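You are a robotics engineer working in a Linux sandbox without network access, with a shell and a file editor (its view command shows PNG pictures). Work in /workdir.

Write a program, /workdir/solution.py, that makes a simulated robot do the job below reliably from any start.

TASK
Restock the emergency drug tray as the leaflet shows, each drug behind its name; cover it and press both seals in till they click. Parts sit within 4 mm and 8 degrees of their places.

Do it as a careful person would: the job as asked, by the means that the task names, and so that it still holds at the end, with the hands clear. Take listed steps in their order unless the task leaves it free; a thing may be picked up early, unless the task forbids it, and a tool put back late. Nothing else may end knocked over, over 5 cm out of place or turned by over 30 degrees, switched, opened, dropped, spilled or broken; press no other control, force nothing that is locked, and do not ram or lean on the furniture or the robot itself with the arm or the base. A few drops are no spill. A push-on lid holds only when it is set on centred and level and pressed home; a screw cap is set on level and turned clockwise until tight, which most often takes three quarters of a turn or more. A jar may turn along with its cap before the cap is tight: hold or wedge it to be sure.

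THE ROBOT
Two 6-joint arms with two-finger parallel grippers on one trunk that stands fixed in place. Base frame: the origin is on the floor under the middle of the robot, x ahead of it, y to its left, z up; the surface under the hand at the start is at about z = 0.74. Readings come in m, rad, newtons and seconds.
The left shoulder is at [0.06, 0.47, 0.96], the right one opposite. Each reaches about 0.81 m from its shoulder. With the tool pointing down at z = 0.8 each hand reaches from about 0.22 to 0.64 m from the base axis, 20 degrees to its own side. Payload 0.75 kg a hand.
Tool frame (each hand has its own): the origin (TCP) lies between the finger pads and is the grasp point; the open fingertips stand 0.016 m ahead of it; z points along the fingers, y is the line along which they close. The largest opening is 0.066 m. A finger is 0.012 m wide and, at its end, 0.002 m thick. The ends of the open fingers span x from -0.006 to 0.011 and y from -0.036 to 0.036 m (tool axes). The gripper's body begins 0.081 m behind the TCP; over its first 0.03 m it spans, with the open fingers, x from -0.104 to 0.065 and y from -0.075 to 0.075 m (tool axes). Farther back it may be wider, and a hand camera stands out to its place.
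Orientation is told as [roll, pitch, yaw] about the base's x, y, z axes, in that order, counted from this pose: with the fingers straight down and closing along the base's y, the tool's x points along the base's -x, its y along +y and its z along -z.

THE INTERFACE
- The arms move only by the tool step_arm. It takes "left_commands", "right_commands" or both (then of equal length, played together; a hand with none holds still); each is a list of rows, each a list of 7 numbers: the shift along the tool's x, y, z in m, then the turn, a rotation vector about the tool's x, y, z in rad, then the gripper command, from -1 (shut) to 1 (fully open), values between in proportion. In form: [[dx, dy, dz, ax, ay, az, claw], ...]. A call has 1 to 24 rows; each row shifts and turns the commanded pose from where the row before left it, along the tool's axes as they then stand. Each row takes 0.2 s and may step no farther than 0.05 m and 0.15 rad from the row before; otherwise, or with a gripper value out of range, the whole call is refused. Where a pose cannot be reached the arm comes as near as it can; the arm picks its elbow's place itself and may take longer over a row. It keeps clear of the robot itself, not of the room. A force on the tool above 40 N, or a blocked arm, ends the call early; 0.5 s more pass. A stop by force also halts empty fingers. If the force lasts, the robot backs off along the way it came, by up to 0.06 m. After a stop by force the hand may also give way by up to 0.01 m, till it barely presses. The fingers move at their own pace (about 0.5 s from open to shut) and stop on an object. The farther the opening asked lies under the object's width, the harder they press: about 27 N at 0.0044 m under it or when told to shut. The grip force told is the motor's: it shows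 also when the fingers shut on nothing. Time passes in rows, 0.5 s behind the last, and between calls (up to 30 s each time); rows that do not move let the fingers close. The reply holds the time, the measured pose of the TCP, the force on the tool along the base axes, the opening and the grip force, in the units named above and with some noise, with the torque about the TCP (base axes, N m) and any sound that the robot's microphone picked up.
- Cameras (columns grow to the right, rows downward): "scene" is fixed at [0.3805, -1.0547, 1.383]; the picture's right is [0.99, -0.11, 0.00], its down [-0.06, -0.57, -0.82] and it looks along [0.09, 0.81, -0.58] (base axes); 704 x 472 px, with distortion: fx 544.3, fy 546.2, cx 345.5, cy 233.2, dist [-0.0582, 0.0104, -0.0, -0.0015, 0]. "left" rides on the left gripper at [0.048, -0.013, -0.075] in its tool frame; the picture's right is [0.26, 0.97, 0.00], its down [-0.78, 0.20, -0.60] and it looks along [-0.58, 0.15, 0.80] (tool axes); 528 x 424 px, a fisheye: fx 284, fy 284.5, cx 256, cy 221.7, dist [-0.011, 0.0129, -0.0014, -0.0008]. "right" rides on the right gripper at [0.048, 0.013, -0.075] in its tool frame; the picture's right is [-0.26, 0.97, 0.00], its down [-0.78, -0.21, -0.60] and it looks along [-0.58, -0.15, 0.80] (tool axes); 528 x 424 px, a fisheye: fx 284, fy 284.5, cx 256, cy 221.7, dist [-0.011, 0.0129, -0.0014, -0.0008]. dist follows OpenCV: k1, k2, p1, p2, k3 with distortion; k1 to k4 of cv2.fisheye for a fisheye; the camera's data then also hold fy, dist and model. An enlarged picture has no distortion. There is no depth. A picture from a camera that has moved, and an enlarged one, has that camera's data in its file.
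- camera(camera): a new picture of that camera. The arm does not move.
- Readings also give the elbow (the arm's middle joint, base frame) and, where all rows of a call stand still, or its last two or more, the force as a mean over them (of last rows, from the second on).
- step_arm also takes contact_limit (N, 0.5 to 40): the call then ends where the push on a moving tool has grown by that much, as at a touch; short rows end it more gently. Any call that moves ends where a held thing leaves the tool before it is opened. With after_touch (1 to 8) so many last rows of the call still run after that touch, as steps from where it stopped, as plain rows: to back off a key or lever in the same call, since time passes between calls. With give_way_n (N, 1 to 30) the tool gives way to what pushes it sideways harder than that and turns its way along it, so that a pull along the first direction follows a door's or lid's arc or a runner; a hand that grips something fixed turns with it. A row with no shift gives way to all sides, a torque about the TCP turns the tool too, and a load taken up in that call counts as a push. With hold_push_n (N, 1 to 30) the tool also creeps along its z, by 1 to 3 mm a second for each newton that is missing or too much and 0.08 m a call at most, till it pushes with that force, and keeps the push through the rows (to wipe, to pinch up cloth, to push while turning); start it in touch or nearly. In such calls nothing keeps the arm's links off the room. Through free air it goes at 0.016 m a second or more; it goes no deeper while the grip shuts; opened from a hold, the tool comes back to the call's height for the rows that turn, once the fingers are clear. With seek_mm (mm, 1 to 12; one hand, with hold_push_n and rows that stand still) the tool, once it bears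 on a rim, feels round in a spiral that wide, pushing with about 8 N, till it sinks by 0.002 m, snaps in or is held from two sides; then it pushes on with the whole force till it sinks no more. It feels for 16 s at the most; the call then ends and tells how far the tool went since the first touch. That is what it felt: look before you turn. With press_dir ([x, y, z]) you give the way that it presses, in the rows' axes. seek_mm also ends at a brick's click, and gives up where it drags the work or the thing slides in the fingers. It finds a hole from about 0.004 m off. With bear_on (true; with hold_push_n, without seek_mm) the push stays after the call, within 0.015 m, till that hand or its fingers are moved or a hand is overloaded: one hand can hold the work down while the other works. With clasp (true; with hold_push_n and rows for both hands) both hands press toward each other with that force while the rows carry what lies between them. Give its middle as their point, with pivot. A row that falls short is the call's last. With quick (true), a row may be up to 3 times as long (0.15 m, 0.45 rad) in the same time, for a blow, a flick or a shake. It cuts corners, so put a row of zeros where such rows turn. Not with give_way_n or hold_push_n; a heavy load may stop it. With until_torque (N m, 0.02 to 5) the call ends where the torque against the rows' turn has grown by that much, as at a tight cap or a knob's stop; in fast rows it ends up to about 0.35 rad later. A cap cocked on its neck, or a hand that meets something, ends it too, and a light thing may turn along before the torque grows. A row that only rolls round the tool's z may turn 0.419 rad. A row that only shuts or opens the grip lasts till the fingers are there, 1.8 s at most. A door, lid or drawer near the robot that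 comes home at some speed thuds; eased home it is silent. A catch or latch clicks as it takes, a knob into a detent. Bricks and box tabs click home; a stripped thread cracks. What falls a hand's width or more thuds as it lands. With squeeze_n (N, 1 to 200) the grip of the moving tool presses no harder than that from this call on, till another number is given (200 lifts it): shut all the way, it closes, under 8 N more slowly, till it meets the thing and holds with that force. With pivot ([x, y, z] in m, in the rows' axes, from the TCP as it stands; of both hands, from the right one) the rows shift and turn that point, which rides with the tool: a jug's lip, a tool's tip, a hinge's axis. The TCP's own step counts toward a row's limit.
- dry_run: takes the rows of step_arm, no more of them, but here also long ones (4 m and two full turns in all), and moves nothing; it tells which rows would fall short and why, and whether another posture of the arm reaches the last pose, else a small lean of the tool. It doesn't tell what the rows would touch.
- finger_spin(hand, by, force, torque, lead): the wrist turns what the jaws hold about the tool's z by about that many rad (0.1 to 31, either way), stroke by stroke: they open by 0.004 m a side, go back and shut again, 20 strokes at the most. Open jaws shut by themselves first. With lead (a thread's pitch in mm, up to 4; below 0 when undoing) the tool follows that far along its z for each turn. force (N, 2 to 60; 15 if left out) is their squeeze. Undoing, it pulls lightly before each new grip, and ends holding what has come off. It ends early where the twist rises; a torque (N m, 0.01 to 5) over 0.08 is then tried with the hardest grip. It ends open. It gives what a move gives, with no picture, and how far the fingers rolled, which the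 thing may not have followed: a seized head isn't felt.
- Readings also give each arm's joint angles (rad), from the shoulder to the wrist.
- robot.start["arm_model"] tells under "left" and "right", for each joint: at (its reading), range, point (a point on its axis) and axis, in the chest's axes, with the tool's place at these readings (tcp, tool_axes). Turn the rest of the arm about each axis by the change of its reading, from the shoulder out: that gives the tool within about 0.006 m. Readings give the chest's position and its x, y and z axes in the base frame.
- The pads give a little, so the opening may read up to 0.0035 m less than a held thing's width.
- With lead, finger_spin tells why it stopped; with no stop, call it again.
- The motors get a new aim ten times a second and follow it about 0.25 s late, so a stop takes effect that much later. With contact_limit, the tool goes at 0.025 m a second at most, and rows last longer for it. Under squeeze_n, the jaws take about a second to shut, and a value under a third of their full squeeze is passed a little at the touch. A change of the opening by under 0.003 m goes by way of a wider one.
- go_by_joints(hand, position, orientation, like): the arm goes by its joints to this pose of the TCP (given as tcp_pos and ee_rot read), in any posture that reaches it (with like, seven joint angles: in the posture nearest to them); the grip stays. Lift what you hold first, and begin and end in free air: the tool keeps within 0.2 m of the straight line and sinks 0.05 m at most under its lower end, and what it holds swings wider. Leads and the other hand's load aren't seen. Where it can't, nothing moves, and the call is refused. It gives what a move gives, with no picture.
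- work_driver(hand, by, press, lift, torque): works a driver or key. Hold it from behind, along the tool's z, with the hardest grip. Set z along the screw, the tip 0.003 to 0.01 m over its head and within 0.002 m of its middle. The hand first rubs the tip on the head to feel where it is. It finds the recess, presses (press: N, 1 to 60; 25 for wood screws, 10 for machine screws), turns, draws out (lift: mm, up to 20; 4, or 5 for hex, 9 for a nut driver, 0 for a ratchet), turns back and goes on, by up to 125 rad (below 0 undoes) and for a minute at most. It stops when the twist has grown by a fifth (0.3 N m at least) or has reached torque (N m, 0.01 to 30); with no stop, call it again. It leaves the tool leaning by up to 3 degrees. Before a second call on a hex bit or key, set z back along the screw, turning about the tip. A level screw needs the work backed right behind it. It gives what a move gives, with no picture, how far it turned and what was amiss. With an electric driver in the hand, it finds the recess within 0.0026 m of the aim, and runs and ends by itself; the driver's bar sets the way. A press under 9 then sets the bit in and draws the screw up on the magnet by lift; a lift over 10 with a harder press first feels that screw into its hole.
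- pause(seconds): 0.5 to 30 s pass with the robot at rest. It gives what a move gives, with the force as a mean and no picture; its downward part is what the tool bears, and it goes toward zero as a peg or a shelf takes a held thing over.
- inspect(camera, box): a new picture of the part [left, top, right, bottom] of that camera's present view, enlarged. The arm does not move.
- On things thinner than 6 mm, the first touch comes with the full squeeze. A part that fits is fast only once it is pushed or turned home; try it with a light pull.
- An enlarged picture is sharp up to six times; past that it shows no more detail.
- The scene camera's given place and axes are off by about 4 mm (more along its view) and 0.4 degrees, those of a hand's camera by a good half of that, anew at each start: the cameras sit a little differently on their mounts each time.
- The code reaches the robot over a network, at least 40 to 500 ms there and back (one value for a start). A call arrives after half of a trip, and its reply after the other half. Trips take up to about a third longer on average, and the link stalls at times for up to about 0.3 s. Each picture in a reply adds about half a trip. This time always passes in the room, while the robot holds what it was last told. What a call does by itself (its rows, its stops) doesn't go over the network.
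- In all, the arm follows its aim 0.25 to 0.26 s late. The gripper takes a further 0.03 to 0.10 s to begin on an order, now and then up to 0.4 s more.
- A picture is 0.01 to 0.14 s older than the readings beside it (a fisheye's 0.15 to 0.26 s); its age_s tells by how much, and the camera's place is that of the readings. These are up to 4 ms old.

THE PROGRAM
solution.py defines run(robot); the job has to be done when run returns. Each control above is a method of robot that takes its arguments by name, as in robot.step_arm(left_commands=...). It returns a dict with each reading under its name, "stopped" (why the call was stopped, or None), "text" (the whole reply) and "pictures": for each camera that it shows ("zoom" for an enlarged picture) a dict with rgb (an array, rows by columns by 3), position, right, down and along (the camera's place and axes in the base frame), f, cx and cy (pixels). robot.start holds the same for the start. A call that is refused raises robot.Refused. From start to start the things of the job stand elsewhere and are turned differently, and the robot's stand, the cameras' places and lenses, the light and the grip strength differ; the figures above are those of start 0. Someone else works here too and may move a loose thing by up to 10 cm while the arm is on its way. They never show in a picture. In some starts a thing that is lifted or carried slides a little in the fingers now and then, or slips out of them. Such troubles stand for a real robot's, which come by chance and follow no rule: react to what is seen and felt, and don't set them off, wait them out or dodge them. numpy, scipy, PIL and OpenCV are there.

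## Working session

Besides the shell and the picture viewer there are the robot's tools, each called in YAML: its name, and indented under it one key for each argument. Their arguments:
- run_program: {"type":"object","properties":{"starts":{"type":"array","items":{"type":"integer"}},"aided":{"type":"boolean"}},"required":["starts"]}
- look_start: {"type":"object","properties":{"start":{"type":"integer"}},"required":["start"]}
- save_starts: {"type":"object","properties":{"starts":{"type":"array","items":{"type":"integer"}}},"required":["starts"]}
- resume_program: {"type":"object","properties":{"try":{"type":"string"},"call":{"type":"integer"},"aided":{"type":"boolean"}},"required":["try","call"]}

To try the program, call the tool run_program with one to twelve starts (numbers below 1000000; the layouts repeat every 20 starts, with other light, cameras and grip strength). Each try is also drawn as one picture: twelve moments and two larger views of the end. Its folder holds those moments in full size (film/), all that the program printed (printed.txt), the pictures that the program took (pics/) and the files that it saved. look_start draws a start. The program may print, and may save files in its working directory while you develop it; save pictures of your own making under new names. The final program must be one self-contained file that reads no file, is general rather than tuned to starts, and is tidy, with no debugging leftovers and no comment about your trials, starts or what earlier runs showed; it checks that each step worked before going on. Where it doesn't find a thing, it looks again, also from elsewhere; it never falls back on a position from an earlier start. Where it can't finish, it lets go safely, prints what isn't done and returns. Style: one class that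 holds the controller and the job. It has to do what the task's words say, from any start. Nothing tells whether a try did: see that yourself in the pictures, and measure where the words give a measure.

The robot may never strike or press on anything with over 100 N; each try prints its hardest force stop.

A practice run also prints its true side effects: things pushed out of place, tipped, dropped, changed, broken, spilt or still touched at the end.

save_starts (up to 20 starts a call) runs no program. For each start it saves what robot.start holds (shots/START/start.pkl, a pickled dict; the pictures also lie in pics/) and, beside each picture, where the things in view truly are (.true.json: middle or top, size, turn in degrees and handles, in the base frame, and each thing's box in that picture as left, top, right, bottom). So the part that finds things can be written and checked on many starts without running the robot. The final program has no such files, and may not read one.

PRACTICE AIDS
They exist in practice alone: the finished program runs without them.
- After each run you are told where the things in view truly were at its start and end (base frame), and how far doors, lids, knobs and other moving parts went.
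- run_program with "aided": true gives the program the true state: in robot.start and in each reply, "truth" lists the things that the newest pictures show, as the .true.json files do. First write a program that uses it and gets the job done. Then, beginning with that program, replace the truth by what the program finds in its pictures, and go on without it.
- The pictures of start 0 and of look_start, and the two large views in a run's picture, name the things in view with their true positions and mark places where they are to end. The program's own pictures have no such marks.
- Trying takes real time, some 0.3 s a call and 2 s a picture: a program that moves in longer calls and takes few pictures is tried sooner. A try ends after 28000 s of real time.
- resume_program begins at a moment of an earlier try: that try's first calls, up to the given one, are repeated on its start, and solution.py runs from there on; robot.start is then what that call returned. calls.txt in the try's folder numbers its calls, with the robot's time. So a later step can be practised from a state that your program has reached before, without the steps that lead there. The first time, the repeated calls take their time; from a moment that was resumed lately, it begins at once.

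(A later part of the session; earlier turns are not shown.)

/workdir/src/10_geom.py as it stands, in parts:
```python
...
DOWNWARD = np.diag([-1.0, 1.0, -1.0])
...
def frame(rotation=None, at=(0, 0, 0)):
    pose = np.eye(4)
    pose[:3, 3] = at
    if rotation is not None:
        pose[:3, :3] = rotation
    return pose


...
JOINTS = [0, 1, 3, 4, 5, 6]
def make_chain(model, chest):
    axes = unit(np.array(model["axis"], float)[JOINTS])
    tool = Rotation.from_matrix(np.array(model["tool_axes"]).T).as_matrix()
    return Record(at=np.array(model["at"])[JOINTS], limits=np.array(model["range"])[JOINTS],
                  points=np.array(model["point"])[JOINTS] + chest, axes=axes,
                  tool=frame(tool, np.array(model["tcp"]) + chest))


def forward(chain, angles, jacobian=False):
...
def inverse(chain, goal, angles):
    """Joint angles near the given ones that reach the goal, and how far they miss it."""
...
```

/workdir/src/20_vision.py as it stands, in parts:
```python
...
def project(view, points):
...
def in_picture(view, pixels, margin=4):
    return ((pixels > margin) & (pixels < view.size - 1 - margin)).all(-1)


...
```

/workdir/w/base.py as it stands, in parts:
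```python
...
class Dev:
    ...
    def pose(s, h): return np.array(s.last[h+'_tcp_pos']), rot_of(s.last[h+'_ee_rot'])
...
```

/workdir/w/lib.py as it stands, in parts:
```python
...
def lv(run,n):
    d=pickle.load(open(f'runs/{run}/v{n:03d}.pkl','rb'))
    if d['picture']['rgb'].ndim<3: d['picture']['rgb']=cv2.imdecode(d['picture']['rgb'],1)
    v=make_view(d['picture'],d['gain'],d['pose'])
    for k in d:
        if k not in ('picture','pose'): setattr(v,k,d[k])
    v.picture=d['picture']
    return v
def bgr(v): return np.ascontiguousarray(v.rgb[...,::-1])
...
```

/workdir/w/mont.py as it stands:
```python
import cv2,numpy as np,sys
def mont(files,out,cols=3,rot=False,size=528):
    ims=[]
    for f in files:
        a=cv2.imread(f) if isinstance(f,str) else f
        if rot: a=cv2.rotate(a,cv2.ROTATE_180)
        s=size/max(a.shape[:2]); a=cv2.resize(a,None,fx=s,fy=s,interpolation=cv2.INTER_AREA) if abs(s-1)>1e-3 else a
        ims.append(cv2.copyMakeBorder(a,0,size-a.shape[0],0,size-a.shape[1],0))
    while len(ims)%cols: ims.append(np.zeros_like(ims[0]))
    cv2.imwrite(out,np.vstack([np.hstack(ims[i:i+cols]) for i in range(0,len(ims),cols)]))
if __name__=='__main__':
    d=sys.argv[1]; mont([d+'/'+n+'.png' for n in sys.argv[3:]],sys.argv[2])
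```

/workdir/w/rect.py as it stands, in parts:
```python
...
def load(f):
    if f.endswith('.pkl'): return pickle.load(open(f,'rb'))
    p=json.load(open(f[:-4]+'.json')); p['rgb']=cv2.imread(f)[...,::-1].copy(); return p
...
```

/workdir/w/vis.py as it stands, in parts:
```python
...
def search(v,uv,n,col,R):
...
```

View /workdir/start0/pics/000_scene.png

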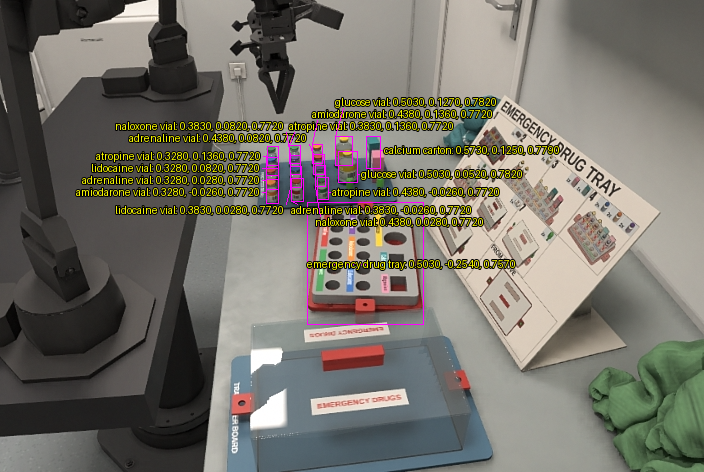

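```bash
cd /workdir && ls runs runs/008_start0 | head -100; cat runs/008_start0/printed.txt | cut -c1-220 | head -120; nproc; free -g
```

```text
runs:
002_start0
003_start0
004_start0
005_start0
005_start1
005_start2
006_start0
007_start0
008_start0
009_start0
010_start0
010_start1

runs/008_start0:
calls.txt
film
film.png
log.pkl
pics
printed.txt
solution.py
v001.pkl
v002.pkl
v003.pkl
v004.pkl
v005.pkl
v006.pkl
v007.pkl
v008.pkl
v009.pkl
v010.pkl
v011.pkl
v012.pkl
v013.pkl
v014.pkl
v015.pkl
v016.pkl
v017.pkl
v018.pkl
v019.pkl
v020.pkl
v021.pkl
v022.pkl
v023.pkl
v024.pkl
v025.pkl
v026.pkl
v027.pkl
v028.pkl
v029.pkl
v030.pkl
v031.pkl
v032.pkl
v033.pkl
v034.pkl
v035.pkl
v036.pkl
v037.pkl
v038.pkl
v039.pkl
v040.pkl
v041.pkl
v042.pkl
v043.pkl
v044.pkl
v045.pkl
v046.pkl
v047.pkl
[  0 t0 v1] sight right 861 0.91 res 0.0
[  3 t6 v2] sight right 928 0.97 res 0.5
[  5 t9 v3] sight right 916 0.95 res 0.8
[  7 t12 v4] sight right 922 0.96 res 0.8
[  9 t14 v5] sight right 873 0.97 res 0.9
[ 12 t21 v6] sight left 917 0.94 res 0.9
[ 14 t24 v7] sight left 919 0.94 res 0.9
[ 16 t27 v8] sight left 687 0.88 res 0.9
[ 18 t30 v9] sight left 790 0.88 res 1.1
[ 18 t30 v9] left [ 0.96  0.3  -0.27 -2.91  1.64 -1.58] [ 0.4 -2.6 -0.2] [ 0.08 -0.11  0.06] [0.4 1.1 0.2] [-0.1  -0.04  0.  ] seat [1.6 0.3 2. ] [-0.1  0.2 -0. ]
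[ 18 t30 v9] right [ 2.52  0.3  -0.01 -7.23  0.52 -2.23] [-0.4  2.6 -0.1] [-0.49 -0.47 -0.06] [-0.1  0.1  0.6] [ 0.06 -0.09 -0.01] seat [ 2.1 -1.6 -0.6] [0.1 0.3 0.3]
[ 18 t30 v9] tray [ 499.2 -253.9  774. ] -97.8
[ 41 t70 v20] survey gluc[497, 53, 746] magn[569, 53, 745] nalo[433, 29, 744] amio[433, 138, 745] lido[322, 83, 745] adre[322, 29, 744] adre[433, 83, 745] adre[377, -25, 745] atro[378, 136, 744] atro[322, 137, 745] atro[
[ 50 t85 v21]   home [ 3.5 -0.9  3.1] [-1.7 -0.4 -4.8] [-2.1 -0.5 -6.5] [-1.4  2.9  2.8] [ 0.9 -1.   0.6] [ 0.9 -0.7  1.4]
[ 51 t86 v21] seize right glucose [497.1  53.  745.7] tilt 0.53 head 0.87 gap 40.8 moved [-0.6 -0.5 -0.8]
[ 55 t91 v22]   tray 118 1.0 [-0.7 -0.4  0.4] [0.  0.  0.1]
[ 57 t94 v23]   load 1 122 0.92 [-0.  -0.6  0. ] [-0.1  0.3  0. ]
[ 57 t94 v23]   tray 115 1.0 [ 0.1 -0.3 -0.3] [-0.   0.  -0.1]
[ 63 t102 v23]   home [0.1 2.  0.3] [-0.1  0.1 -0.7] [-1.4 -1.  -0.8] [-1.4 -0.6  0.1] [1.6 0.1 0.4] [2.2 0.6 1.8]
[ 64 t103 v23]   glide [-0.8  0.4 -0.5] F [1.3, -0.2, 1.9]
[ 65 t104 v23]   glide [1.1 1.6 6.9] F [-3.7, -3.1, 10.9]
[ 65 t104 v23] inserted 21.1 head 0.74
[ 76 t123 v24]   home [ 1.  -1.6  1.8] [-1.1 -0.1 -2.4] [ 1.  -1.1  1.4] [-0.8  0.8 -1.1] [-0.4 -0.1  1. ]
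[ 77 t124 v24] seize left glucose [497.1 127.5 745.4] tilt 0.3 head -0.52 gap 41.2 moved [-0.2  0.3 -0.5]
[ 82 t132 v25]   load 1 119 0.94 [ 0.4  0.7 -0.9] [ 0.1 -0.1  0. ]
[ 95 t153 v26]   home [2.1 3.4 3.5] [-1.5  0.1 -0.5] [-2.  -2.4 -3. ] [2.4 2.5 2. ] [ 0.2 -1.1  1.2] [-0.  -0.2 -0.2]
[ 96 t155 v26] seize right glucose [304.2 -90.4 739.6] tilt 0.3 head 0.53 gap 40.8 moved [ 0.7 -0.4 -0.4]
[100 t160 v27]   tray 279 1.0 [0.  0.3 0.2] [ 0.1  0.1 -0. ]
[102 t162 v28]   load 1 123 0.97 [-0.2 -0.4 -0.4] [-0.2  0.3 -0. ]
[102 t162 v28]   tray 203 1.0 [ 0.2 -0.1 -0.2] [-0.  0.  0.]
[108 t171 v28]   home [1.2 0.6 0.4] [ 0.5  1.3 -0.7] [-2.4 -0.4 -4. ] [2.5 2.5 4.5] [-1.5 -0.3 -0.4] [-1.  -0.5 -0.4]
[109 t172 v28]   glide [-1.2 -0.3  0.6] F [-5.3, -1.1, 1.6]
[110 t173 v28]   glide [1.4 0.3 7. ] F [-4.7, -3.1, 12.2]
[110 t173 v28] inserted 21.0 head 0.57
[118 t186 v29]   home [ 2.6 -0.8  0.7] [-0.1 -0.  -1.6]
[119 t188 v29] seize left calcium [566.5 125.2 745.7] tilt 0.37 head 0.09 gap 36.8 moved [-0.6  0.1 -1.2]
[124 t195 v30]   load 1 56 0.95 [ 0.3  1.  -0. ] [ 0.8 -0.4 -0.4]
[138 t216 v31]   home [3.6 1.8 1.3] [1.4 0.3 0.4] [-0.2 -0.9 -0. ] [-1.2 -0.4  0.2] [-2.7  0.8  1.1] [ 0.6 -0.7 -1. ]
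[139 t218 v31] seize right calcium [306.  -88.5 740.5] tilt 0.23 head -0.35 gap 37.1 moved [ 0.2 -0.1 -0.3]
[143 t224 v32]   tray 296 1.0 [ 0.4  0.5 -0. ] [ 0.1 -0.  -0. ]
[145 t226 v33]   load 1 57 0.89 [-0.7 -0.7 -0.5] [-1.1  0.5  0.2]
[145 t226 v33]   tray 208 1.0 [-0.4  0.1 -0.2] [-0.  -0.1 -0. ]
[151 t235 v33]   home [1.7 1.5 1. ] [ 0.   0.7 -0.1] [-1.3 -0.2  0.6] [-0.1 -0.3 -2.2] [-1.   0.5  1.8] [ 0.5  1.3 -1.5]
[152 t236 v33]   glide [-2.2  0.5 -0.5] F [-2.4, -1.7, 0.8]
[153 t237 v33]   glide [0.4 1.5 7.7] F [-4.7, -2.3, 11.5]
[153 t237 v33] inserted 20.3 head -0.14
[165 t257 v34]   home [ 0.5  1.3 -1.7] [1.3 0.1 0.8] [-1.7 -2.5 -1.1] [1.  2.2 0.2] [-2.2 -0.5 -3. ] [ 1.8 -1.2  4.4]
[166 t258 v34] seize left magnesium [566.7  51.4 746.1] tilt 0.54 head -0.07 gap 36.9 moved [-0.5 -0.  -0.9]
[171 t266 v35]   load 1 71 0.91 [ 0.1  1.3 -0.2] [ 0.9 -0.1 -0.3]
[185 t287 v36]   home [1.1 1.9 1.2] [0.3 0.9 1.6] [-0.4 -1.  -2.8] [-0.7 -2.3 -1.1] [0.9 0.5 1.7] [1.6 0.7 1.6]
[186 t289 v36] seize right magnesium [309.  -88.4 740.5] tilt 0.23 head -0.17 gap 36.8 moved [-0.5 -0.6 -0.7]
[190 t295 v37]   tray 131 1.0 [0.3 0.1 0.1] [-0.1 -0.1 -0. ]
[192 t297 v38]   load 1 72 0.97 [-0.4 -1.  -0.6] [-1.   0.2  0.2]
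[192 t297 v38]   tray 104 1.0 [ 0.1 -0.2 -0.1] [ 0. -0.  0.]
[198 t306 v38]   home [-0.1  0.8  1.1] [-3.2 -0.8 -2.2] [2.4 0.9 1.8] [-1.9  0.6 -0.4] [1.6 1.8 0.9] [ 0.7 -0.7  1.3]
[199 t307 v38]   glide [3.  0.5 5.6] F [-1.7, -1.0, 9.1]
[202 t310 v39]   tray 137 1.0 [-0.   0.2  0.3] [-0.1 -0.1 -0. ]
[204 t312 v40]   load 1 75 0.99 [-0.1  0.1  0. ] [0.1 0.1 0.1]
[204 t312 v40]   tray 107 0.99 [ 0.3 -1.1 -1.8] [-0.1 -0.1  0. ]
[210 t321 v40]   home [1.6 1.8 0.5] [-1.4  0.7  0.3] [-0.8 -0.5  0.4] [ 0.9 -0.1 -0.6] [-0.3 -0.3 -0. ] [-0.3 -0.2  1.4]
[211 t322 v40]   glide [-1.   0.2 -1.2] F [-1.8, -0.9, 1.8]
[212 t323 v40]   glide [2.3 2.  9.1] F [-4.7, -1.6, 14.3]
[212 t323 v40] inserted 18.9 head -0.14
[223 t340 v41]   home [-0.9  1.9 -1.4] [ 0.6 -2.   0.2] [ 0.7 -1.5  1.6] [ 1.5 -0.2  0.7] [-0.5 -3.4 -6.4] [1.7 1.4 1.3]
[224 t341 v41] seize right naloxone [432.4  29.2 746.2] tilt 0.38 head 0.17 gap 22.1 moved [-0.6 -0.4 -1.2]
[228 t346 v42]   tray 383 1.0 [-0.9  0.6 -0.1] [-0.1  0.  -0. ]
[230 t348 v43]   load 1 74 0.87 [-0.2 -0.5 -0.2] [ 0.5  0.3 -0. ]
[230 t348 v43]   tray 249 0.99 [-0.2 -0.1 -0.2] [-0.   0.   0.1]
[236 t357 v43]   home [0.8 2.2 2.5] [0.3 0.6 0.1] [ 0.8  0.1 -0.6] [-0.5 -1.   0.7] [ 0.4 -0.6  0.5] [ 0.  -0.3 -1.2]
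[237 t358 v43]   glide [-0.3  0.3  1.1] F [1.0, 0.8, 2.9]
[238 t359 v43]   glide [0.2 1.4 5.7] F [-3.0, -1.5, 11.8]
[238 t359 v43] inserted 20.3 head 0.04
[249 t377 v44]   home [ 3.2 -1.3 -1.1] [ 1.  -0.6 -0.2] [0.4 1.4 3. ] [-0.2 -0.  -3.1] [-1.8 -1.  -3.3] [0.3 0.9 1. ]
[250 t378 v44] seize right naloxone [374.3  79.8 747.1] tilt 0.38 head 1.4 gap 22.7 moved [ 0.1 -0.2 -0.2]
[254 t383 v45]   tray 290 0.99 [0.3 0.1 0.1] [-0.   0.1 -0. ]
[256 t386 v46]   load 1 73 0.85 [-0.5 -0.2 -1. ] [0.3 2.  0. ]
[256 t386 v46]   tray 239 1.0 [-0.3 -0.6 -0.5] [-0.1  0.1  0.1]
[262 t396 v46]   home [ 0.1 -1.8 -0.1] [-1.9  0.2 -0.6] [1.5 1.1 1.7] [-1.5  0.6 -1.7] [0.6 0.6 0.4] [-0.5  0.3  1.1]
[263 t397 v46]   glide [1.  0.4 0.5] F [0.5, 0.6, 2.5]
[264 t398 v46]   glide [1.5 0.5 7.2] F [-4.3, -2.1, 13.8]
[264 t398 v46] inserted 20.4 head 0.74
[268 t402 v47] real 595 cpu 37
2
               total        used        free      shared  buff/cache   available
Mem:               3           0           3           0           0           3
Swap:              0           0           0
```

```bash
cd /workdir && cat runs/010_start1/out.txt | cut -c1-150; ls pics | head -80 | tr '\n' ' '
```

```text
down [-0.0 16.5 10.7 -1.0 -27.2  1.4]
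variant 4 0.02
 e [ 0.5  1.2  1.4] lag [-4.2 10.4  8.2 -4.9 -3.4 12.1] then 5mm [ 0.5  1.0  1.6]
 e [ 0.5 -0.5 -0.0] lag [-3.2  8.6 10.3 -3.0 -6.7  6.7] then 5mm [ 0.7 -0.8  0.0]
 e [-0.9  1.1 -0.4] lag [-6.1  7.0 12.0 -3.9 -9.4  8.6] then 5mm [-0.3  0.5  0.5]
 e [ 0.9  0.1  0.5] lag [-3.9  9.5  8.3 -4.9 -1.3  7.6] then 5mm [ 1.0 -0.2 -0.4]
 e [ 0.9 -1.2  0.4] lag [-2.8 10.2  8.3 -0.2 -2.0  5.3] then 5mm [ 0.8 -1.1  0.2]
 cont 25 [ 0.3  0.7 -1.0]
 cont 25 [-0.7 -0.2  0.2]
variant 3 0.012
 e [-0.8  0.0 -1.2] lag [-4.4 10.9  1.7 -1.0  5.3  5.4] then 5mm [-0.5 -0.3 -1.3]
 e [-0.2  1.1  0.6] lag [-7.7  9.5  8.1  3.4 -1.7  1.0] then 5mm [ 0.0  0.6  0.7]
 e [ 0.6 -0.4 -0.3] lag [-2.5  6.6 11.9 -6.1 -5.6 13.0] then 5mm [ 1.2 -0.4 -1.4]
 e [ 0.1  0.0 -0.8] lag [-4.8  5.3 11.3 -0.2 -4.0  5.4] then 5mm [ 0.8 -0.3 -0.6]
 e [ 0.4  0.3  0.5] lag [-5.2  6.4 11.8  0.8 -3.3  0.8] then 5mm [ 0.6  0.1  0.8]
 cont 25 [ 0.0 -0.3  0.3]
 cont 25 [ 0.1 -1.0  0.1]
variant 6 0.02
 e [-0.2 -0.9 -1.1] lag [-5.1  4.5 10.9  3.9 -4.4  3.6] then 5mm [-0.3 -0.9 -1.5]
 e [-1.0  0.9 -0.0] lag [-7.1  9.5  2.0  1.1  6.7  4.4] then 5mm [-0.6  0.9  1.0]
 e [ 1.0  0.6  0.9] lag [-5.4  4.7 14.6 -1.5 -5.8  5.5] then 5mm [ 0.7  0.3  0.7]
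 e [-1.2 -0.2  0.3] lag [-5.7 10.6  4.3 -3.4  1.7  7.9] then 5mm [-0.6 -0.6  0.1]
 e [ 0.4 -0.4  0.7] lag [-4.8  9.4  8.9 -2.0 -3.4  4.8] then 5mm [ 1.1 -0.3  0.8]
 cont 25 [ 0.7 -0.3 -0.5]
 cont 25 [ 0.4 -0.3 -0.6]
down [ 0.0 12.2 11.9  3.4 -23.8 -5.2]
variant 4 0.02
 e [ 3.4 -1.8 -2.1] lag [ 5.1  5.2  5.7 18.0  0.9 -13.0] then 5mm [ 3.2 -1.9 -2.1]
 e [ 1.6 -0.3 -1.2] lag [ 5.5  4.2  5.1 17.9  4.7 -10.8] then 5mm [ 1.7 -0.2 -1.0]
 e [-0.4  0.1 -0.1] lag [ 3.5  1.9 12.4 21.5 -5.3 -13.4] then 5mm [-0.8  0.0  0.3]
 e [ 0.3  0.2  0.3] lag [ 5.0  4.1  7.2 16.5  2.1 -13.7] then 5mm [ 0.2 -0.3  0.1]
 e [-0.8 -0.1 -0.4] lag [ 3.1  3.6  8.2 20.1 -1.8 -12.9] then 5mm [-1.1  0.1 -0.2]
 cont 25 [ 0.9 -0.9  0.7]
 cont 25 [ 0.1 -1.1  0.7]
variant 3 0.012
 e [-0.3  0.0 -1.0] lag [ 2.7  1.7  8.8 21.1 -1.4 -15.7] then 5mm [-0.2  0.1 -0.9]
 e [ 1.3 -0.2  0.4] lag [ 5.2  0.1 14.2 19.3 -5.1 -11.5] then 5mm [ 0.8 -0.1  1.2]
 e [-0.9 -0.7  1.5] lag [ 4.5  8.4  2.8 18.0 -0.2 -10.4] then 5mm [-0.8 -0.1  0.6]
 e [-0.4  0.5 -0.4] lag [ 4.0  3.8  8.9 17.4 -3.6 -11.8] then 5mm [-0.1  0.2 -0.5]
 e [-0.4 -0.2 -0.8] lag [ 3.2  3.3  8.7 20.1 -5.0 -14.8] then 5mm [-0.7 -0.4 -0.7]
 cont 25 [ 0.3  0.4  0.4]
 cont 25 [ 0.0 -0.8 -0.2]
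variant 6 0.02
 e [ 0.1  0.0 -0.0] lag [ 2.7  7.9 -1.3 21.2  7.2 -14.2] then 5mm [-0.9 -1.4 -1.8]
 e [-0.9 -0.2  0.6] lag [ 2.5  8.9 -0.3 19.1  1.8 -18.0] then 5mm [-1.0 -0.2  0.7]
 e [ 1.0 -0.6 -1.0] lag [ 4.9  6.4  0.2 17.5  3.7 -12.3] then 5mm [ 0.4 -0.1 -0.4]
 e [-1.6  0.6 -0.9] lag [ 0.6  8.5 -5.7 21.3  8.8 -19.4] then 5mm [-1.3  0.4  0.5]
 e [-0.1 -0.6 -0.6] lag [ 0.9  6.3 -1.0 25.1  1.9 -20.7] then 5mm [-1.0 -0.2  1.0]
 cont 25 [-1.2  0.9  1.0]
 cont 25 [ 0.4 -0.4  0.0]
```

```bash
cd /workdir && cat > w/a9.py <<'E'
import re,numpy as np
np.set_printoptions(linewidth=200,suppress=True,precision=2)
A=[];B=[]
for s in (0,1):
    lead=None
    for l in open(f'runs/010_start{s}/out.txt'):
        if l.startswith('down'): lead=None; prev=None
        if l.startswith('variant'): prev=None
        m=re.search(r'lag \[(.*?)\]',l)
        if m:
            lag=np.array(m.group(1).split(),float)
            if lead is None: lead=lag.copy(); k=0
            k+=1
            if prev is not None and k>2: A.append(lead-prev[0]); B.append(lag-prev[1])
            prev=(lead.copy(),lag); lead=lead+0.7*(lag-lead)
A=np.array(A);B=np.array(B)
print(len(A),'sd dlead',A.std(0),'sd dlag',B.std(0))
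print('diag slope',(A*B).sum(0)/(A*A).sum(0))
M=np.linalg.lstsq(A,B,rcond=None)[0]; print(M.T); print('res',(B-A@M).std(0))
E
python3 w/a9.py; head -c 1500 runs/010_start1/calls.txt
```

```text
44 sd dlead [1.24 1.9  3.55 2.44 3.69 2.27] sd dlag [2.05 3.1  6.29 4.27 6.28 4.01]
diag slope [-0.92 -1.02 -1.11 -0.77 -1.06 -0.98]
[[-1.05  0.57  0.43 -0.09  0.07 -0.05]
 [-0.25 -0.95  0.11 -0.06  0.07  0.18]
 [-0.02  0.4  -0.95  0.07 -0.01 -0.14]
 [ 1.04 -0.75 -0.5  -0.61  0.19 -0.27]
 [-0.43 -0.51 -0.02  0.05 -0.96  0.36]
 [-0.88  0.88  0.8  -0.21  0.03 -0.77]]
res [1.49 2.39 4.79 3.38 4.73 2.82]
1 1.7 s step_arm
2 3.7 s step_arm
3 4.6 s step_arm
4 6.8 s step_arm
5 7.6 s step_arm
6 9.8 s step_arm
7 10.7 s step_arm
8 12.9 s step_arm
9 13.7 s step_arm
10 16.2 s step_arm
11 17.0 s step_arm
12 20.2 s step_arm
13 23.4 s step_arm
14 25.5 s step_arm
15 26.3 s step_arm
16 28.3 s step_arm
17 29.1 s step_arm
18 31.0 s step_arm
19 31.8 s step_arm
20 33.8 s step_arm
21 34.6 s step_arm
22 36.7 s step_arm
23 37.5 s step_arm
24 40.5 s step_arm
25 43.6 s step_arm
26 46.2 s step_arm
27 47.0 s step_arm
28 49.7 s step_arm
29 50.5 s step_arm
30 53.1 s step_arm
31 54.0 s step_arm
32 56.6 s step_arm
33 57.4 s step_arm
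34 60.0 s step_arm
35 60.9 s step_arm
36 64.5 s step_arm
37 68.1 s step_arm
38 70.3 s step_arm
39 72.4 s step_arm
40 73.2 s step_arm
41 75.4 s step_arm
42 76.3 s step_arm
43 78.5 s step_arm
44 79.3 s step_arm
45 81.6 s step_arm
46 82.4 s step_arm
47 84.6 s step_arm
48 85.5 s step_arm
49 88.7 s step_arm
50 92.0 s step_arm
51 94.0 s step_arm
52 94.8 s step_arm
53 96.8 s step_arm
54 97.7 s step_arm
55 99.7 s step_arm
56 100.5 s step_arm
57 102.5 s step_arm
58 103.6 s step_arm
59 105.6 s step_arm
60 106.4 s step_arm
61 109.4 s step_arm
62 112.4 s step_arm
63 115.1 s step_arm
64 115.9 s step_arm
65 118.5 s step_arm
66 119.3 s step_arm
67 122.0 s step_arm
68 122.8 s step_arm
69 125.4 s step_arm
70 126.2 s step_arm
71 128.9 s step_arm
72 129.7 s step_arm
73 133.3 s step_arm
74 137.0 s step_arm
```

```bash
cd /workdir && cat > w/a9.py <<'E'
import pickle,numpy as np
np.set_printoptions(linewidth=200,suppress=True,precision=2)
L=pickle.load(open('runs/010_start1/log.pkl','rb'))[5:]
for k in ('left_ee_rot','left_tcp_pos','left_joint angles'):
    a=np.array([l[k] for l in L]); print(k,a.std(0)*1e3, np.diff(a,axis=0).std(0)*1e3/1.414)
J=[0,1,3,4,5,6]
d=np.array([np.array(l['right_joint angles'])[J]-l['right']['q'] for l in L]); print(d.mean(0)*1e3,d.std(0)*1e3, np.diff(d,axis=0).std(0)*1e3/1.414)
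print(L[3]['text'])
E
python3 w/a9.py
```

```text
left_ee_rot [0.5 0.  0. ] [0.08 0.   0.  ]
left_tcp_pos [0.04 0.14 0.1 ] [0.01 0.02 0.02]
left_joint angles [0.12 0.2  0.   0.5  0.   0.   0.  ] [0.08 0.08 0.   0.19 0.   0.   0.  ]
[-0.18 -0.02 -0.1   0.26  0.32 -0.48] [0.68 0.76 1.25 1.31 1.32 1.65] [0.67 0.71 1.2  1.3  1.3  1.54]
t: 12.9
left_tcp_pos: [0.2777, 0.0818, 1.0499]
left_ee_rot: [0.019, 0.014, -0.004]
left_contact_force: [1.1, -2.4, 0.2]
left_wrist_torque: [0.05, 0.0, 0.02]
left_opening: 0.0658
left_finger_force: 0.0
left_joint angles: [1.058, 0.318, 0.0, 1.175, 0.003, 1.672, 1.054]
left_elbow: [0.1323, 0.338, 1.227]
right_tcp_pos: [0.4707, -0.2001, 0.8704]
right_ee_rot: [0.002, -0.276, 0.497]
right_contact_force: [0.8, -0.2, 2.3]
right_wrist_torque: [-0.04, 0.09, 0.04]
right_opening: 0.0659
right_finger_force: 0.1
right_joint angles: [0.592, 0.417, 0.0, 1.667, -0.035, 0.784, 0.113]
right_elbow: [0.206, -0.371, 1.2105]
right joints allow a turn about the tool's z of: [2.793, -3.142]
chest position: [0.0, -0.0, 0.9601]
chest axes: [[1.0, 0.0, 0.0], [0.0, 1.0, 0.0], [0.0, 0.0, 1.0]]
```

```bash
cd /workdir && cat > w/a9.py <<'E'
exec(open('w/lib.py').read())
L=pickle.load(open('runs/008_start0/log.pkl','rb'))
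st=pickle.load(open('shots/0/start.pkl','rb'))
J=JOINTS; A=[];B=[];C=[]
for n in range(2,47):
    d=pickle.load(open(f'runs/008_start0/v{n:03d}.pkl','rb'))
    if d['side']!='right': continue
    l=min(L,key=lambda l:abs(l['right']['q']-d['angles']).max())
    k=[i for i,x in enumerate(L) if x is l][0]
    A.append(d['angles']-np.array(l['right_joint angles'])[J]); B.append(d['angles']-l['right']['q'])
A=np.array(A)*1e3;B=np.array(B)*1e3
print('pic-joints',A.mean(0),A.std(0)); print('pic-pose',B.mean(0),B.std(0))
print({k:v for k,v in d['picture'].items() if k!='rgb'})
ch=make_chain(st['arm_model']['right'],np.array(st['chest position']))
L=pickle.load(open('runs/010_start0/log.pkl','rb'))
E=[]
for l in L[3:]:
    T=frame(Rotation.from_euler('xyz',l['right_ee_rot']).as_matrix()@DOWNWARD,l['right_tcp_pos'])
    F=forward(ch,np.array(l['right_joint angles'])[J]); E.append(np.r_[T[:3,3]-F[:3,3],Rotation.from_matrix(T[:3,:3]@F[:3,:3].T).as_rotvec()])
E=np.array(E)*1e3; print(E.mean(0),E.std(0)); print(E[:12])
print([l['right_joint angles'] for l in L[3:9]])
E
python3 w/a9.py
```

```text
pic-joints [-0.12 -0.61  0.65 -1.23 -0.18  0.05] [0.86 0.97 1.27 0.79 0.89 1.16]
pic-pose [ 0.24 -0.43  0.44 -1.17 -0.44  0.33] [0.85 0.83 1.39 1.23 1.36 1.72]
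{'position': array([ 0.45, -0.24,  0.88]), 'right': array([-0.33,  0.92,  0.22]), 'down': array([0.57, 0.01, 0.82]), 'along': array([ 0.75,  0.4 , -0.53]), 'f': 343.3, 'cx': 276.4, 'cy': 407.7, 'age_s': 0.179}
[ 0.12 -0.22  0.17  0.06 -0.16 -0.08] [0.3  0.29 0.43 1.01 1.12 1.13]
[[ 0.07 -0.03 -0.23 -0.76  1.03 -1.19]
 [ 0.11 -0.14  0.05  0.24  0.4  -1.74]
 [ 0.04  0.07 -0.08  0.06  0.27 -2.13]
 [ 0.62  0.2   0.41  0.61 -0.73 -0.11]
 [-0.04  0.02 -0.1  -0.46 -0.06 -0.21]
 [-0.13 -0.35 -0.07 -0.33  0.74 -0.07]
 [-0.49 -0.45 -0.15 -0.9   1.54  1.58]
 [ 0.02 -0.27  0.2  -0.87 -0.36 -0.58]
 [ 0.62 -0.04  0.7   0.23 -3.19  0.11]
 [ 0.07 -0.01  0.33  1.43 -0.1  -0.42]
 [ 0.09 -0.37 -0.23 -0.16  0.17  0.02]
 [ 0.19 -0.4  -0.25 -1.29  0.08 -1.71]]
[[0.59, 0.433, 0.0, 1.66, -0.03, 0.784, 0.11], [0.592, 0.414, 0.0, 1.672, -0.03, 0.785, 0.113], [0.592, 0.424, 0.0, 1.677, -0.03, 0.77, 0.113], [0.592, 0.422, 0.0, 1.662, -0.04, 0.791, 0.112], [0.592, 0.429, 0.0, 1.67, -0.042, 0.775, 0.112], [0.593, 0.421, 0.0, 1.667, -0.037, 0.784, 0.112]]
```

```bash
cd /workdir && cat > w/a9.py <<'E'
exec(open('w/lib.py').read())
np.set_printoptions(precision=6); d=pickle.load(open(f'runs/008_start0/v030.pkl','rb')); print({k:v for k,v in d['picture'].items() if k!='rgb'})
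np.set_printoptions(precision=1,formatter={'float':lambda x:f'{x:5.1f}'})
J=JOINTS
for s in (0,1):
  st=pickle.load(open(f'shots/{s}/start.pkl','rb'))
  ch=make_chain(st['arm_model']['right'],np.array(st['chest position']))
  L=pickle.load(open(f'runs/010_start{s}/log.pkl','rb'))
  for i in [*range(2,12,2),*range(14,24,2),*range(26,36,2)]:
    l=L[i]; q=np.array(l['right_joint angles'])[J]; c=inverse(ch,l['right']['cmd'],q)[0]
    print(i,'lag',(c-q)*1e3,'cart',(l['right']['cmd']-forward(ch,q))[:3,3]*1e3,'read',(l['right']['cmd'][:3,3]-l['right_tcp_pos'])*1e3)
E
python3 w/a9.py
```

```text
{'position': array([ 0.2358, -0.0778,  0.863 ]), 'right': array([ 0.0539,  0.9873, -0.1491]), 'down': array([0.5754, 0.0913, 0.8128]), 'along': array([ 0.8161, -0.1296, -0.5632]), 'f': 404.5, 'cx': 253.0, 'cy': 425.7, 'age_s': 0.204}
2 lag [  5.9   2.9  15.3  -9.0 -10.9   8.0] cart [ -3.7  -0.5  -5.6] read [ -3.9  -0.3  -5.6]
4 lag [  5.4   9.3   6.0 -10.5  -5.0   5.5] cart [ -2.2  -0.1  -6.1] read [ -2.4   0.0  -6.2]
6 lag [  5.6   4.8  11.1  -3.6  -7.8   4.9] cart [ -3.5   0.4  -5.4] read [ -4.1   0.2  -5.8]
8 lag [  4.8   3.2   9.6  -2.9  -2.1   5.2] cart [ -3.7  -0.1  -4.4] read [ -3.6   0.2  -4.4]
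10 lag [  5.5   6.0   9.4 -10.4  -6.1   4.7] cart [ -2.8  -0.4  -5.5] read [ -2.8  -0.1  -5.7]
14 lag [  4.5   7.8  10.9  -6.9 -11.8   4.2] cart [ -2.5  -0.1  -6.6] read [ -2.7   0.3  -6.4]
16 lag [  4.0   3.8  17.2  -5.1 -11.3  -2.5] cart [ -4.0  -1.2  -6.6] read [ -3.8  -0.7  -6.1]
18 lag [  4.9   2.5  11.9  -1.0  -7.9   4.4] cart [ -3.6   0.4  -4.5] read [ -3.9   0.9  -5.5]
20 lag [  6.0   2.9   9.5  -4.9  -7.4   3.3] cart [ -3.0   0.8  -4.0] read [ -3.9   1.2  -4.7]
22 lag [  9.0   4.0  15.4  -8.0 -11.2   5.6] cart [ -4.7   0.8  -6.2] read [ -4.5   0.8  -6.1]
26 lag [  8.3   4.5  12.4 -10.6 -12.7   4.4] cart [ -3.2   0.9  -5.4] read [ -3.9   1.4  -5.9]
28 lag [  8.1   2.1   8.4  -8.2  -5.2   4.6] cart [ -3.2   1.2  -3.3] read [ -3.3   0.9  -4.1]
30 lag [  5.1   4.1   9.0   0.6  -3.2  -1.3] cart [ -3.8   0.6  -4.7] read [ -3.9   0.7  -4.7]
32 lag [  6.7   1.7   9.7  -8.5  -2.4   5.0] cart [ -3.6   0.1  -3.7] read [ -3.6   0.4  -4.1]
34 lag [  9.4   6.7  11.9 -12.0  -9.0   4.7] cart [ -4.0   0.8  -6.5] read [ -3.7   0.9  -6.2]
2 lag [ -4.5  10.3   8.2  -5.1  -3.0  12.8] cart [ -1.0  -4.2  -7.4] read [ -1.1  -4.0  -7.5]
4 lag [ -3.7   8.0   9.9  -3.4  -6.0   6.0] cart [ -1.2  -3.5  -6.7] read [ -1.5  -3.3  -7.1]
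6 lag [ -6.0   7.3  11.3  -2.8  -8.4   7.5] cart [ -0.6  -4.4  -6.6] read [ -0.5  -4.5  -6.7]
8 lag [ -4.9  10.0   8.9  -3.2  -2.8   8.1] cart [ -1.3  -4.3  -7.5] read [ -1.5  -4.1  -7.2]
10 lag [ -3.9   9.3   8.8  -1.1  -2.8   5.6] cart [ -1.7  -3.6  -7.2] read [ -2.0  -3.1  -7.5]
14 lag [ -3.8  12.2   1.1  -1.1   5.2   5.8] cart [ -1.0  -3.1  -6.6] read [ -0.9  -3.4  -6.1]
16 lag [ -6.6   9.0   8.3   4.3  -3.4   1.4] cart [ -1.1  -3.9  -6.8] read [ -1.0  -4.6  -7.1]
18 lag [ -2.1   7.2  13.4  -4.5  -8.6  12.2] cart [ -2.1  -3.3  -7.2] read [ -1.9  -3.7  -6.6]
20 lag [ -4.3   5.9  11.9  -1.2  -5.3   7.6] cart [ -1.8  -3.9  -6.3] read [ -1.7  -4.0  -5.9]
22 lag [ -5.0   6.3  12.6   1.2  -5.3   0.5] cart [ -2.0  -4.1  -6.8] read [ -2.0  -4.3  -6.6]
26 lag [ -4.5   4.7  11.1   2.6  -4.9   7.3] cart [ -1.8  -3.4  -5.5] read [ -1.7  -3.5  -5.4]
28 lag [ -5.6   9.4   3.7  -0.7   5.5   6.0] cart [ -1.1  -4.2  -6.1] read [ -0.5  -4.4  -5.6]
30 lag [ -6.0   5.6  14.3  -1.9  -5.9   4.8] cart [ -1.8  -5.0  -6.9] read [ -2.0  -4.8  -6.6]
32 lag [ -5.3  11.1   4.2  -4.1   1.7   7.8] cart [ -0.6  -4.2  -6.8] read [ -0.5  -4.3  -6.6]
34 lag [ -3.3   9.5   9.1  -4.1  -4.0   7.8] cart [ -1.5  -3.6  -7.3] read [ -1.3  -4.0  -7.2]
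```

```bash
cd /workdir && cat w/mont.py && cat > w/a9.py <<'E'
exec(open('w/lib.py').read())
out=[]
for n in range(2,21):
    v=lv('008_start0',n)
    for X in ([.500,-.023,.775],):
        p=project(v,np.array(X)); s=v.focal[0]/np.linalg.norm(v.pose[:3,3]-X)*0.035
        if in_picture(v,p,s*0.7): out.append((s,n,cv2.resize(cv2.getRectSubPix(bgr(v),(int(2*s),int(2*s)),tuple(map(float,p))),(300,300),interpolation=cv2.INTER_CUBIC)))
out.sort(key=lambda e:-e[0]); print([(round(e[0]),e[1]) for e in out])
cv2.imwrite('pics/tmp.png',np.hstack([e[2] for e in out[:4]]))
E
python3 w/a9.py; ls runs/00[2-7]_start0/pics | tr '\n' ' ' | cut -c1-1500
```

```text
import cv2,numpy as np,sys
def mont(files,out,cols=3,rot=False,size=528):
    ims=[]
    for f in files:
        a=cv2.imread(f) if isinstance(f,str) else f
        if rot: a=cv2.rotate(a,cv2.ROTATE_180)
        s=size/max(a.shape[:2]); a=cv2.resize(a,None,fx=s,fy=s,interpolation=cv2.INTER_AREA) if abs(s-1)>1e-3 else a
        ims.append(cv2.copyMakeBorder(a,0,size-a.shape[0],0,size-a.shape[1],0))
    while len(ims)%cols: ims.append(np.zeros_like(ims[0]))
    cv2.imwrite(out,np.vstack([np.hstack(ims[i:i+cols]) for i in range(0,len(ims),cols)]))
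if __name__=='__main__':
    d=sys.argv[1]; mont([d+'/'+n+'.png' for n in sys.argv[3:]],sys.argv[2])
[(62, 6), (48, 19), (46, 7), (46, 11), (40, 15), (38, 20), (36, 12), (34, 10), (33, 16), (21, 5), (21, 4)]
runs/002_start0/pics: 000_left.json 000_left.png 000_right.json 000_right.png 000_scene.json 000_scene.png 001_zoom.json 001_zoom.png 002_zoom.json 002_zoom.png 003_zoom.json 003_zoom.png 004_zoom.json 004_zoom.png 005_zoom.json 005_zoom.png 006_zoom.json 006_zoom.png 007_zoom.json 007_zoom.png 008_zoom.json 008_zoom.png 009_zoom.json 009_zoom.png 010_zoom.json 010_zoom.png  runs/003_start0/pics: 000_left.json 000_left.png 000_right.json 000_right.png 000_scene.json 000_scene.png 007_right.json 007_right.png 050_right.json 050_right.png 051_zoom.json 051_zoom.png  runs/004_start0/pics: 000_left.json 000_left.png 000_right.json 000_right.png 000_scene.json 000_scene.png 002_left.json 002_left.png 003_zoom.json 003_zoom.png 005_left.json 005_left.png 006_zoom.json 006_zoom.png 008_left.json 008_left.png 009_zoom.json 009_zoom.png 013_right.json 013_right.png 014_zoom.json 014_zoom.png 016_right.json 016_right.png 017_zoom.json 017_zoom.png 018_zoom.json 018_zoom.png 021_zoom.json 021_zoom.png 023_right.json 023_right.png 024_zoom.json 024_zoom.png 025_zoom.json 025_zoom.png 028_right.json 028_right.png 029_zoom.json 029_zoom.png 031_right.json 031_right.png 032_zoom.json 032_zoom.png 036_right.json 036_right.png 037_zoom.json 037_zoom.png 039_right.json 039_right.png 040_zoom.json 040_zoom.png  runs/005_start0/pics: 000_left.json 000_left.png 000_right.json 000_right.png 000_scene.json 000_scene.png 003_right.json 003_right.png 004_right.json 004_right.png 005_right.json 005_ri
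```

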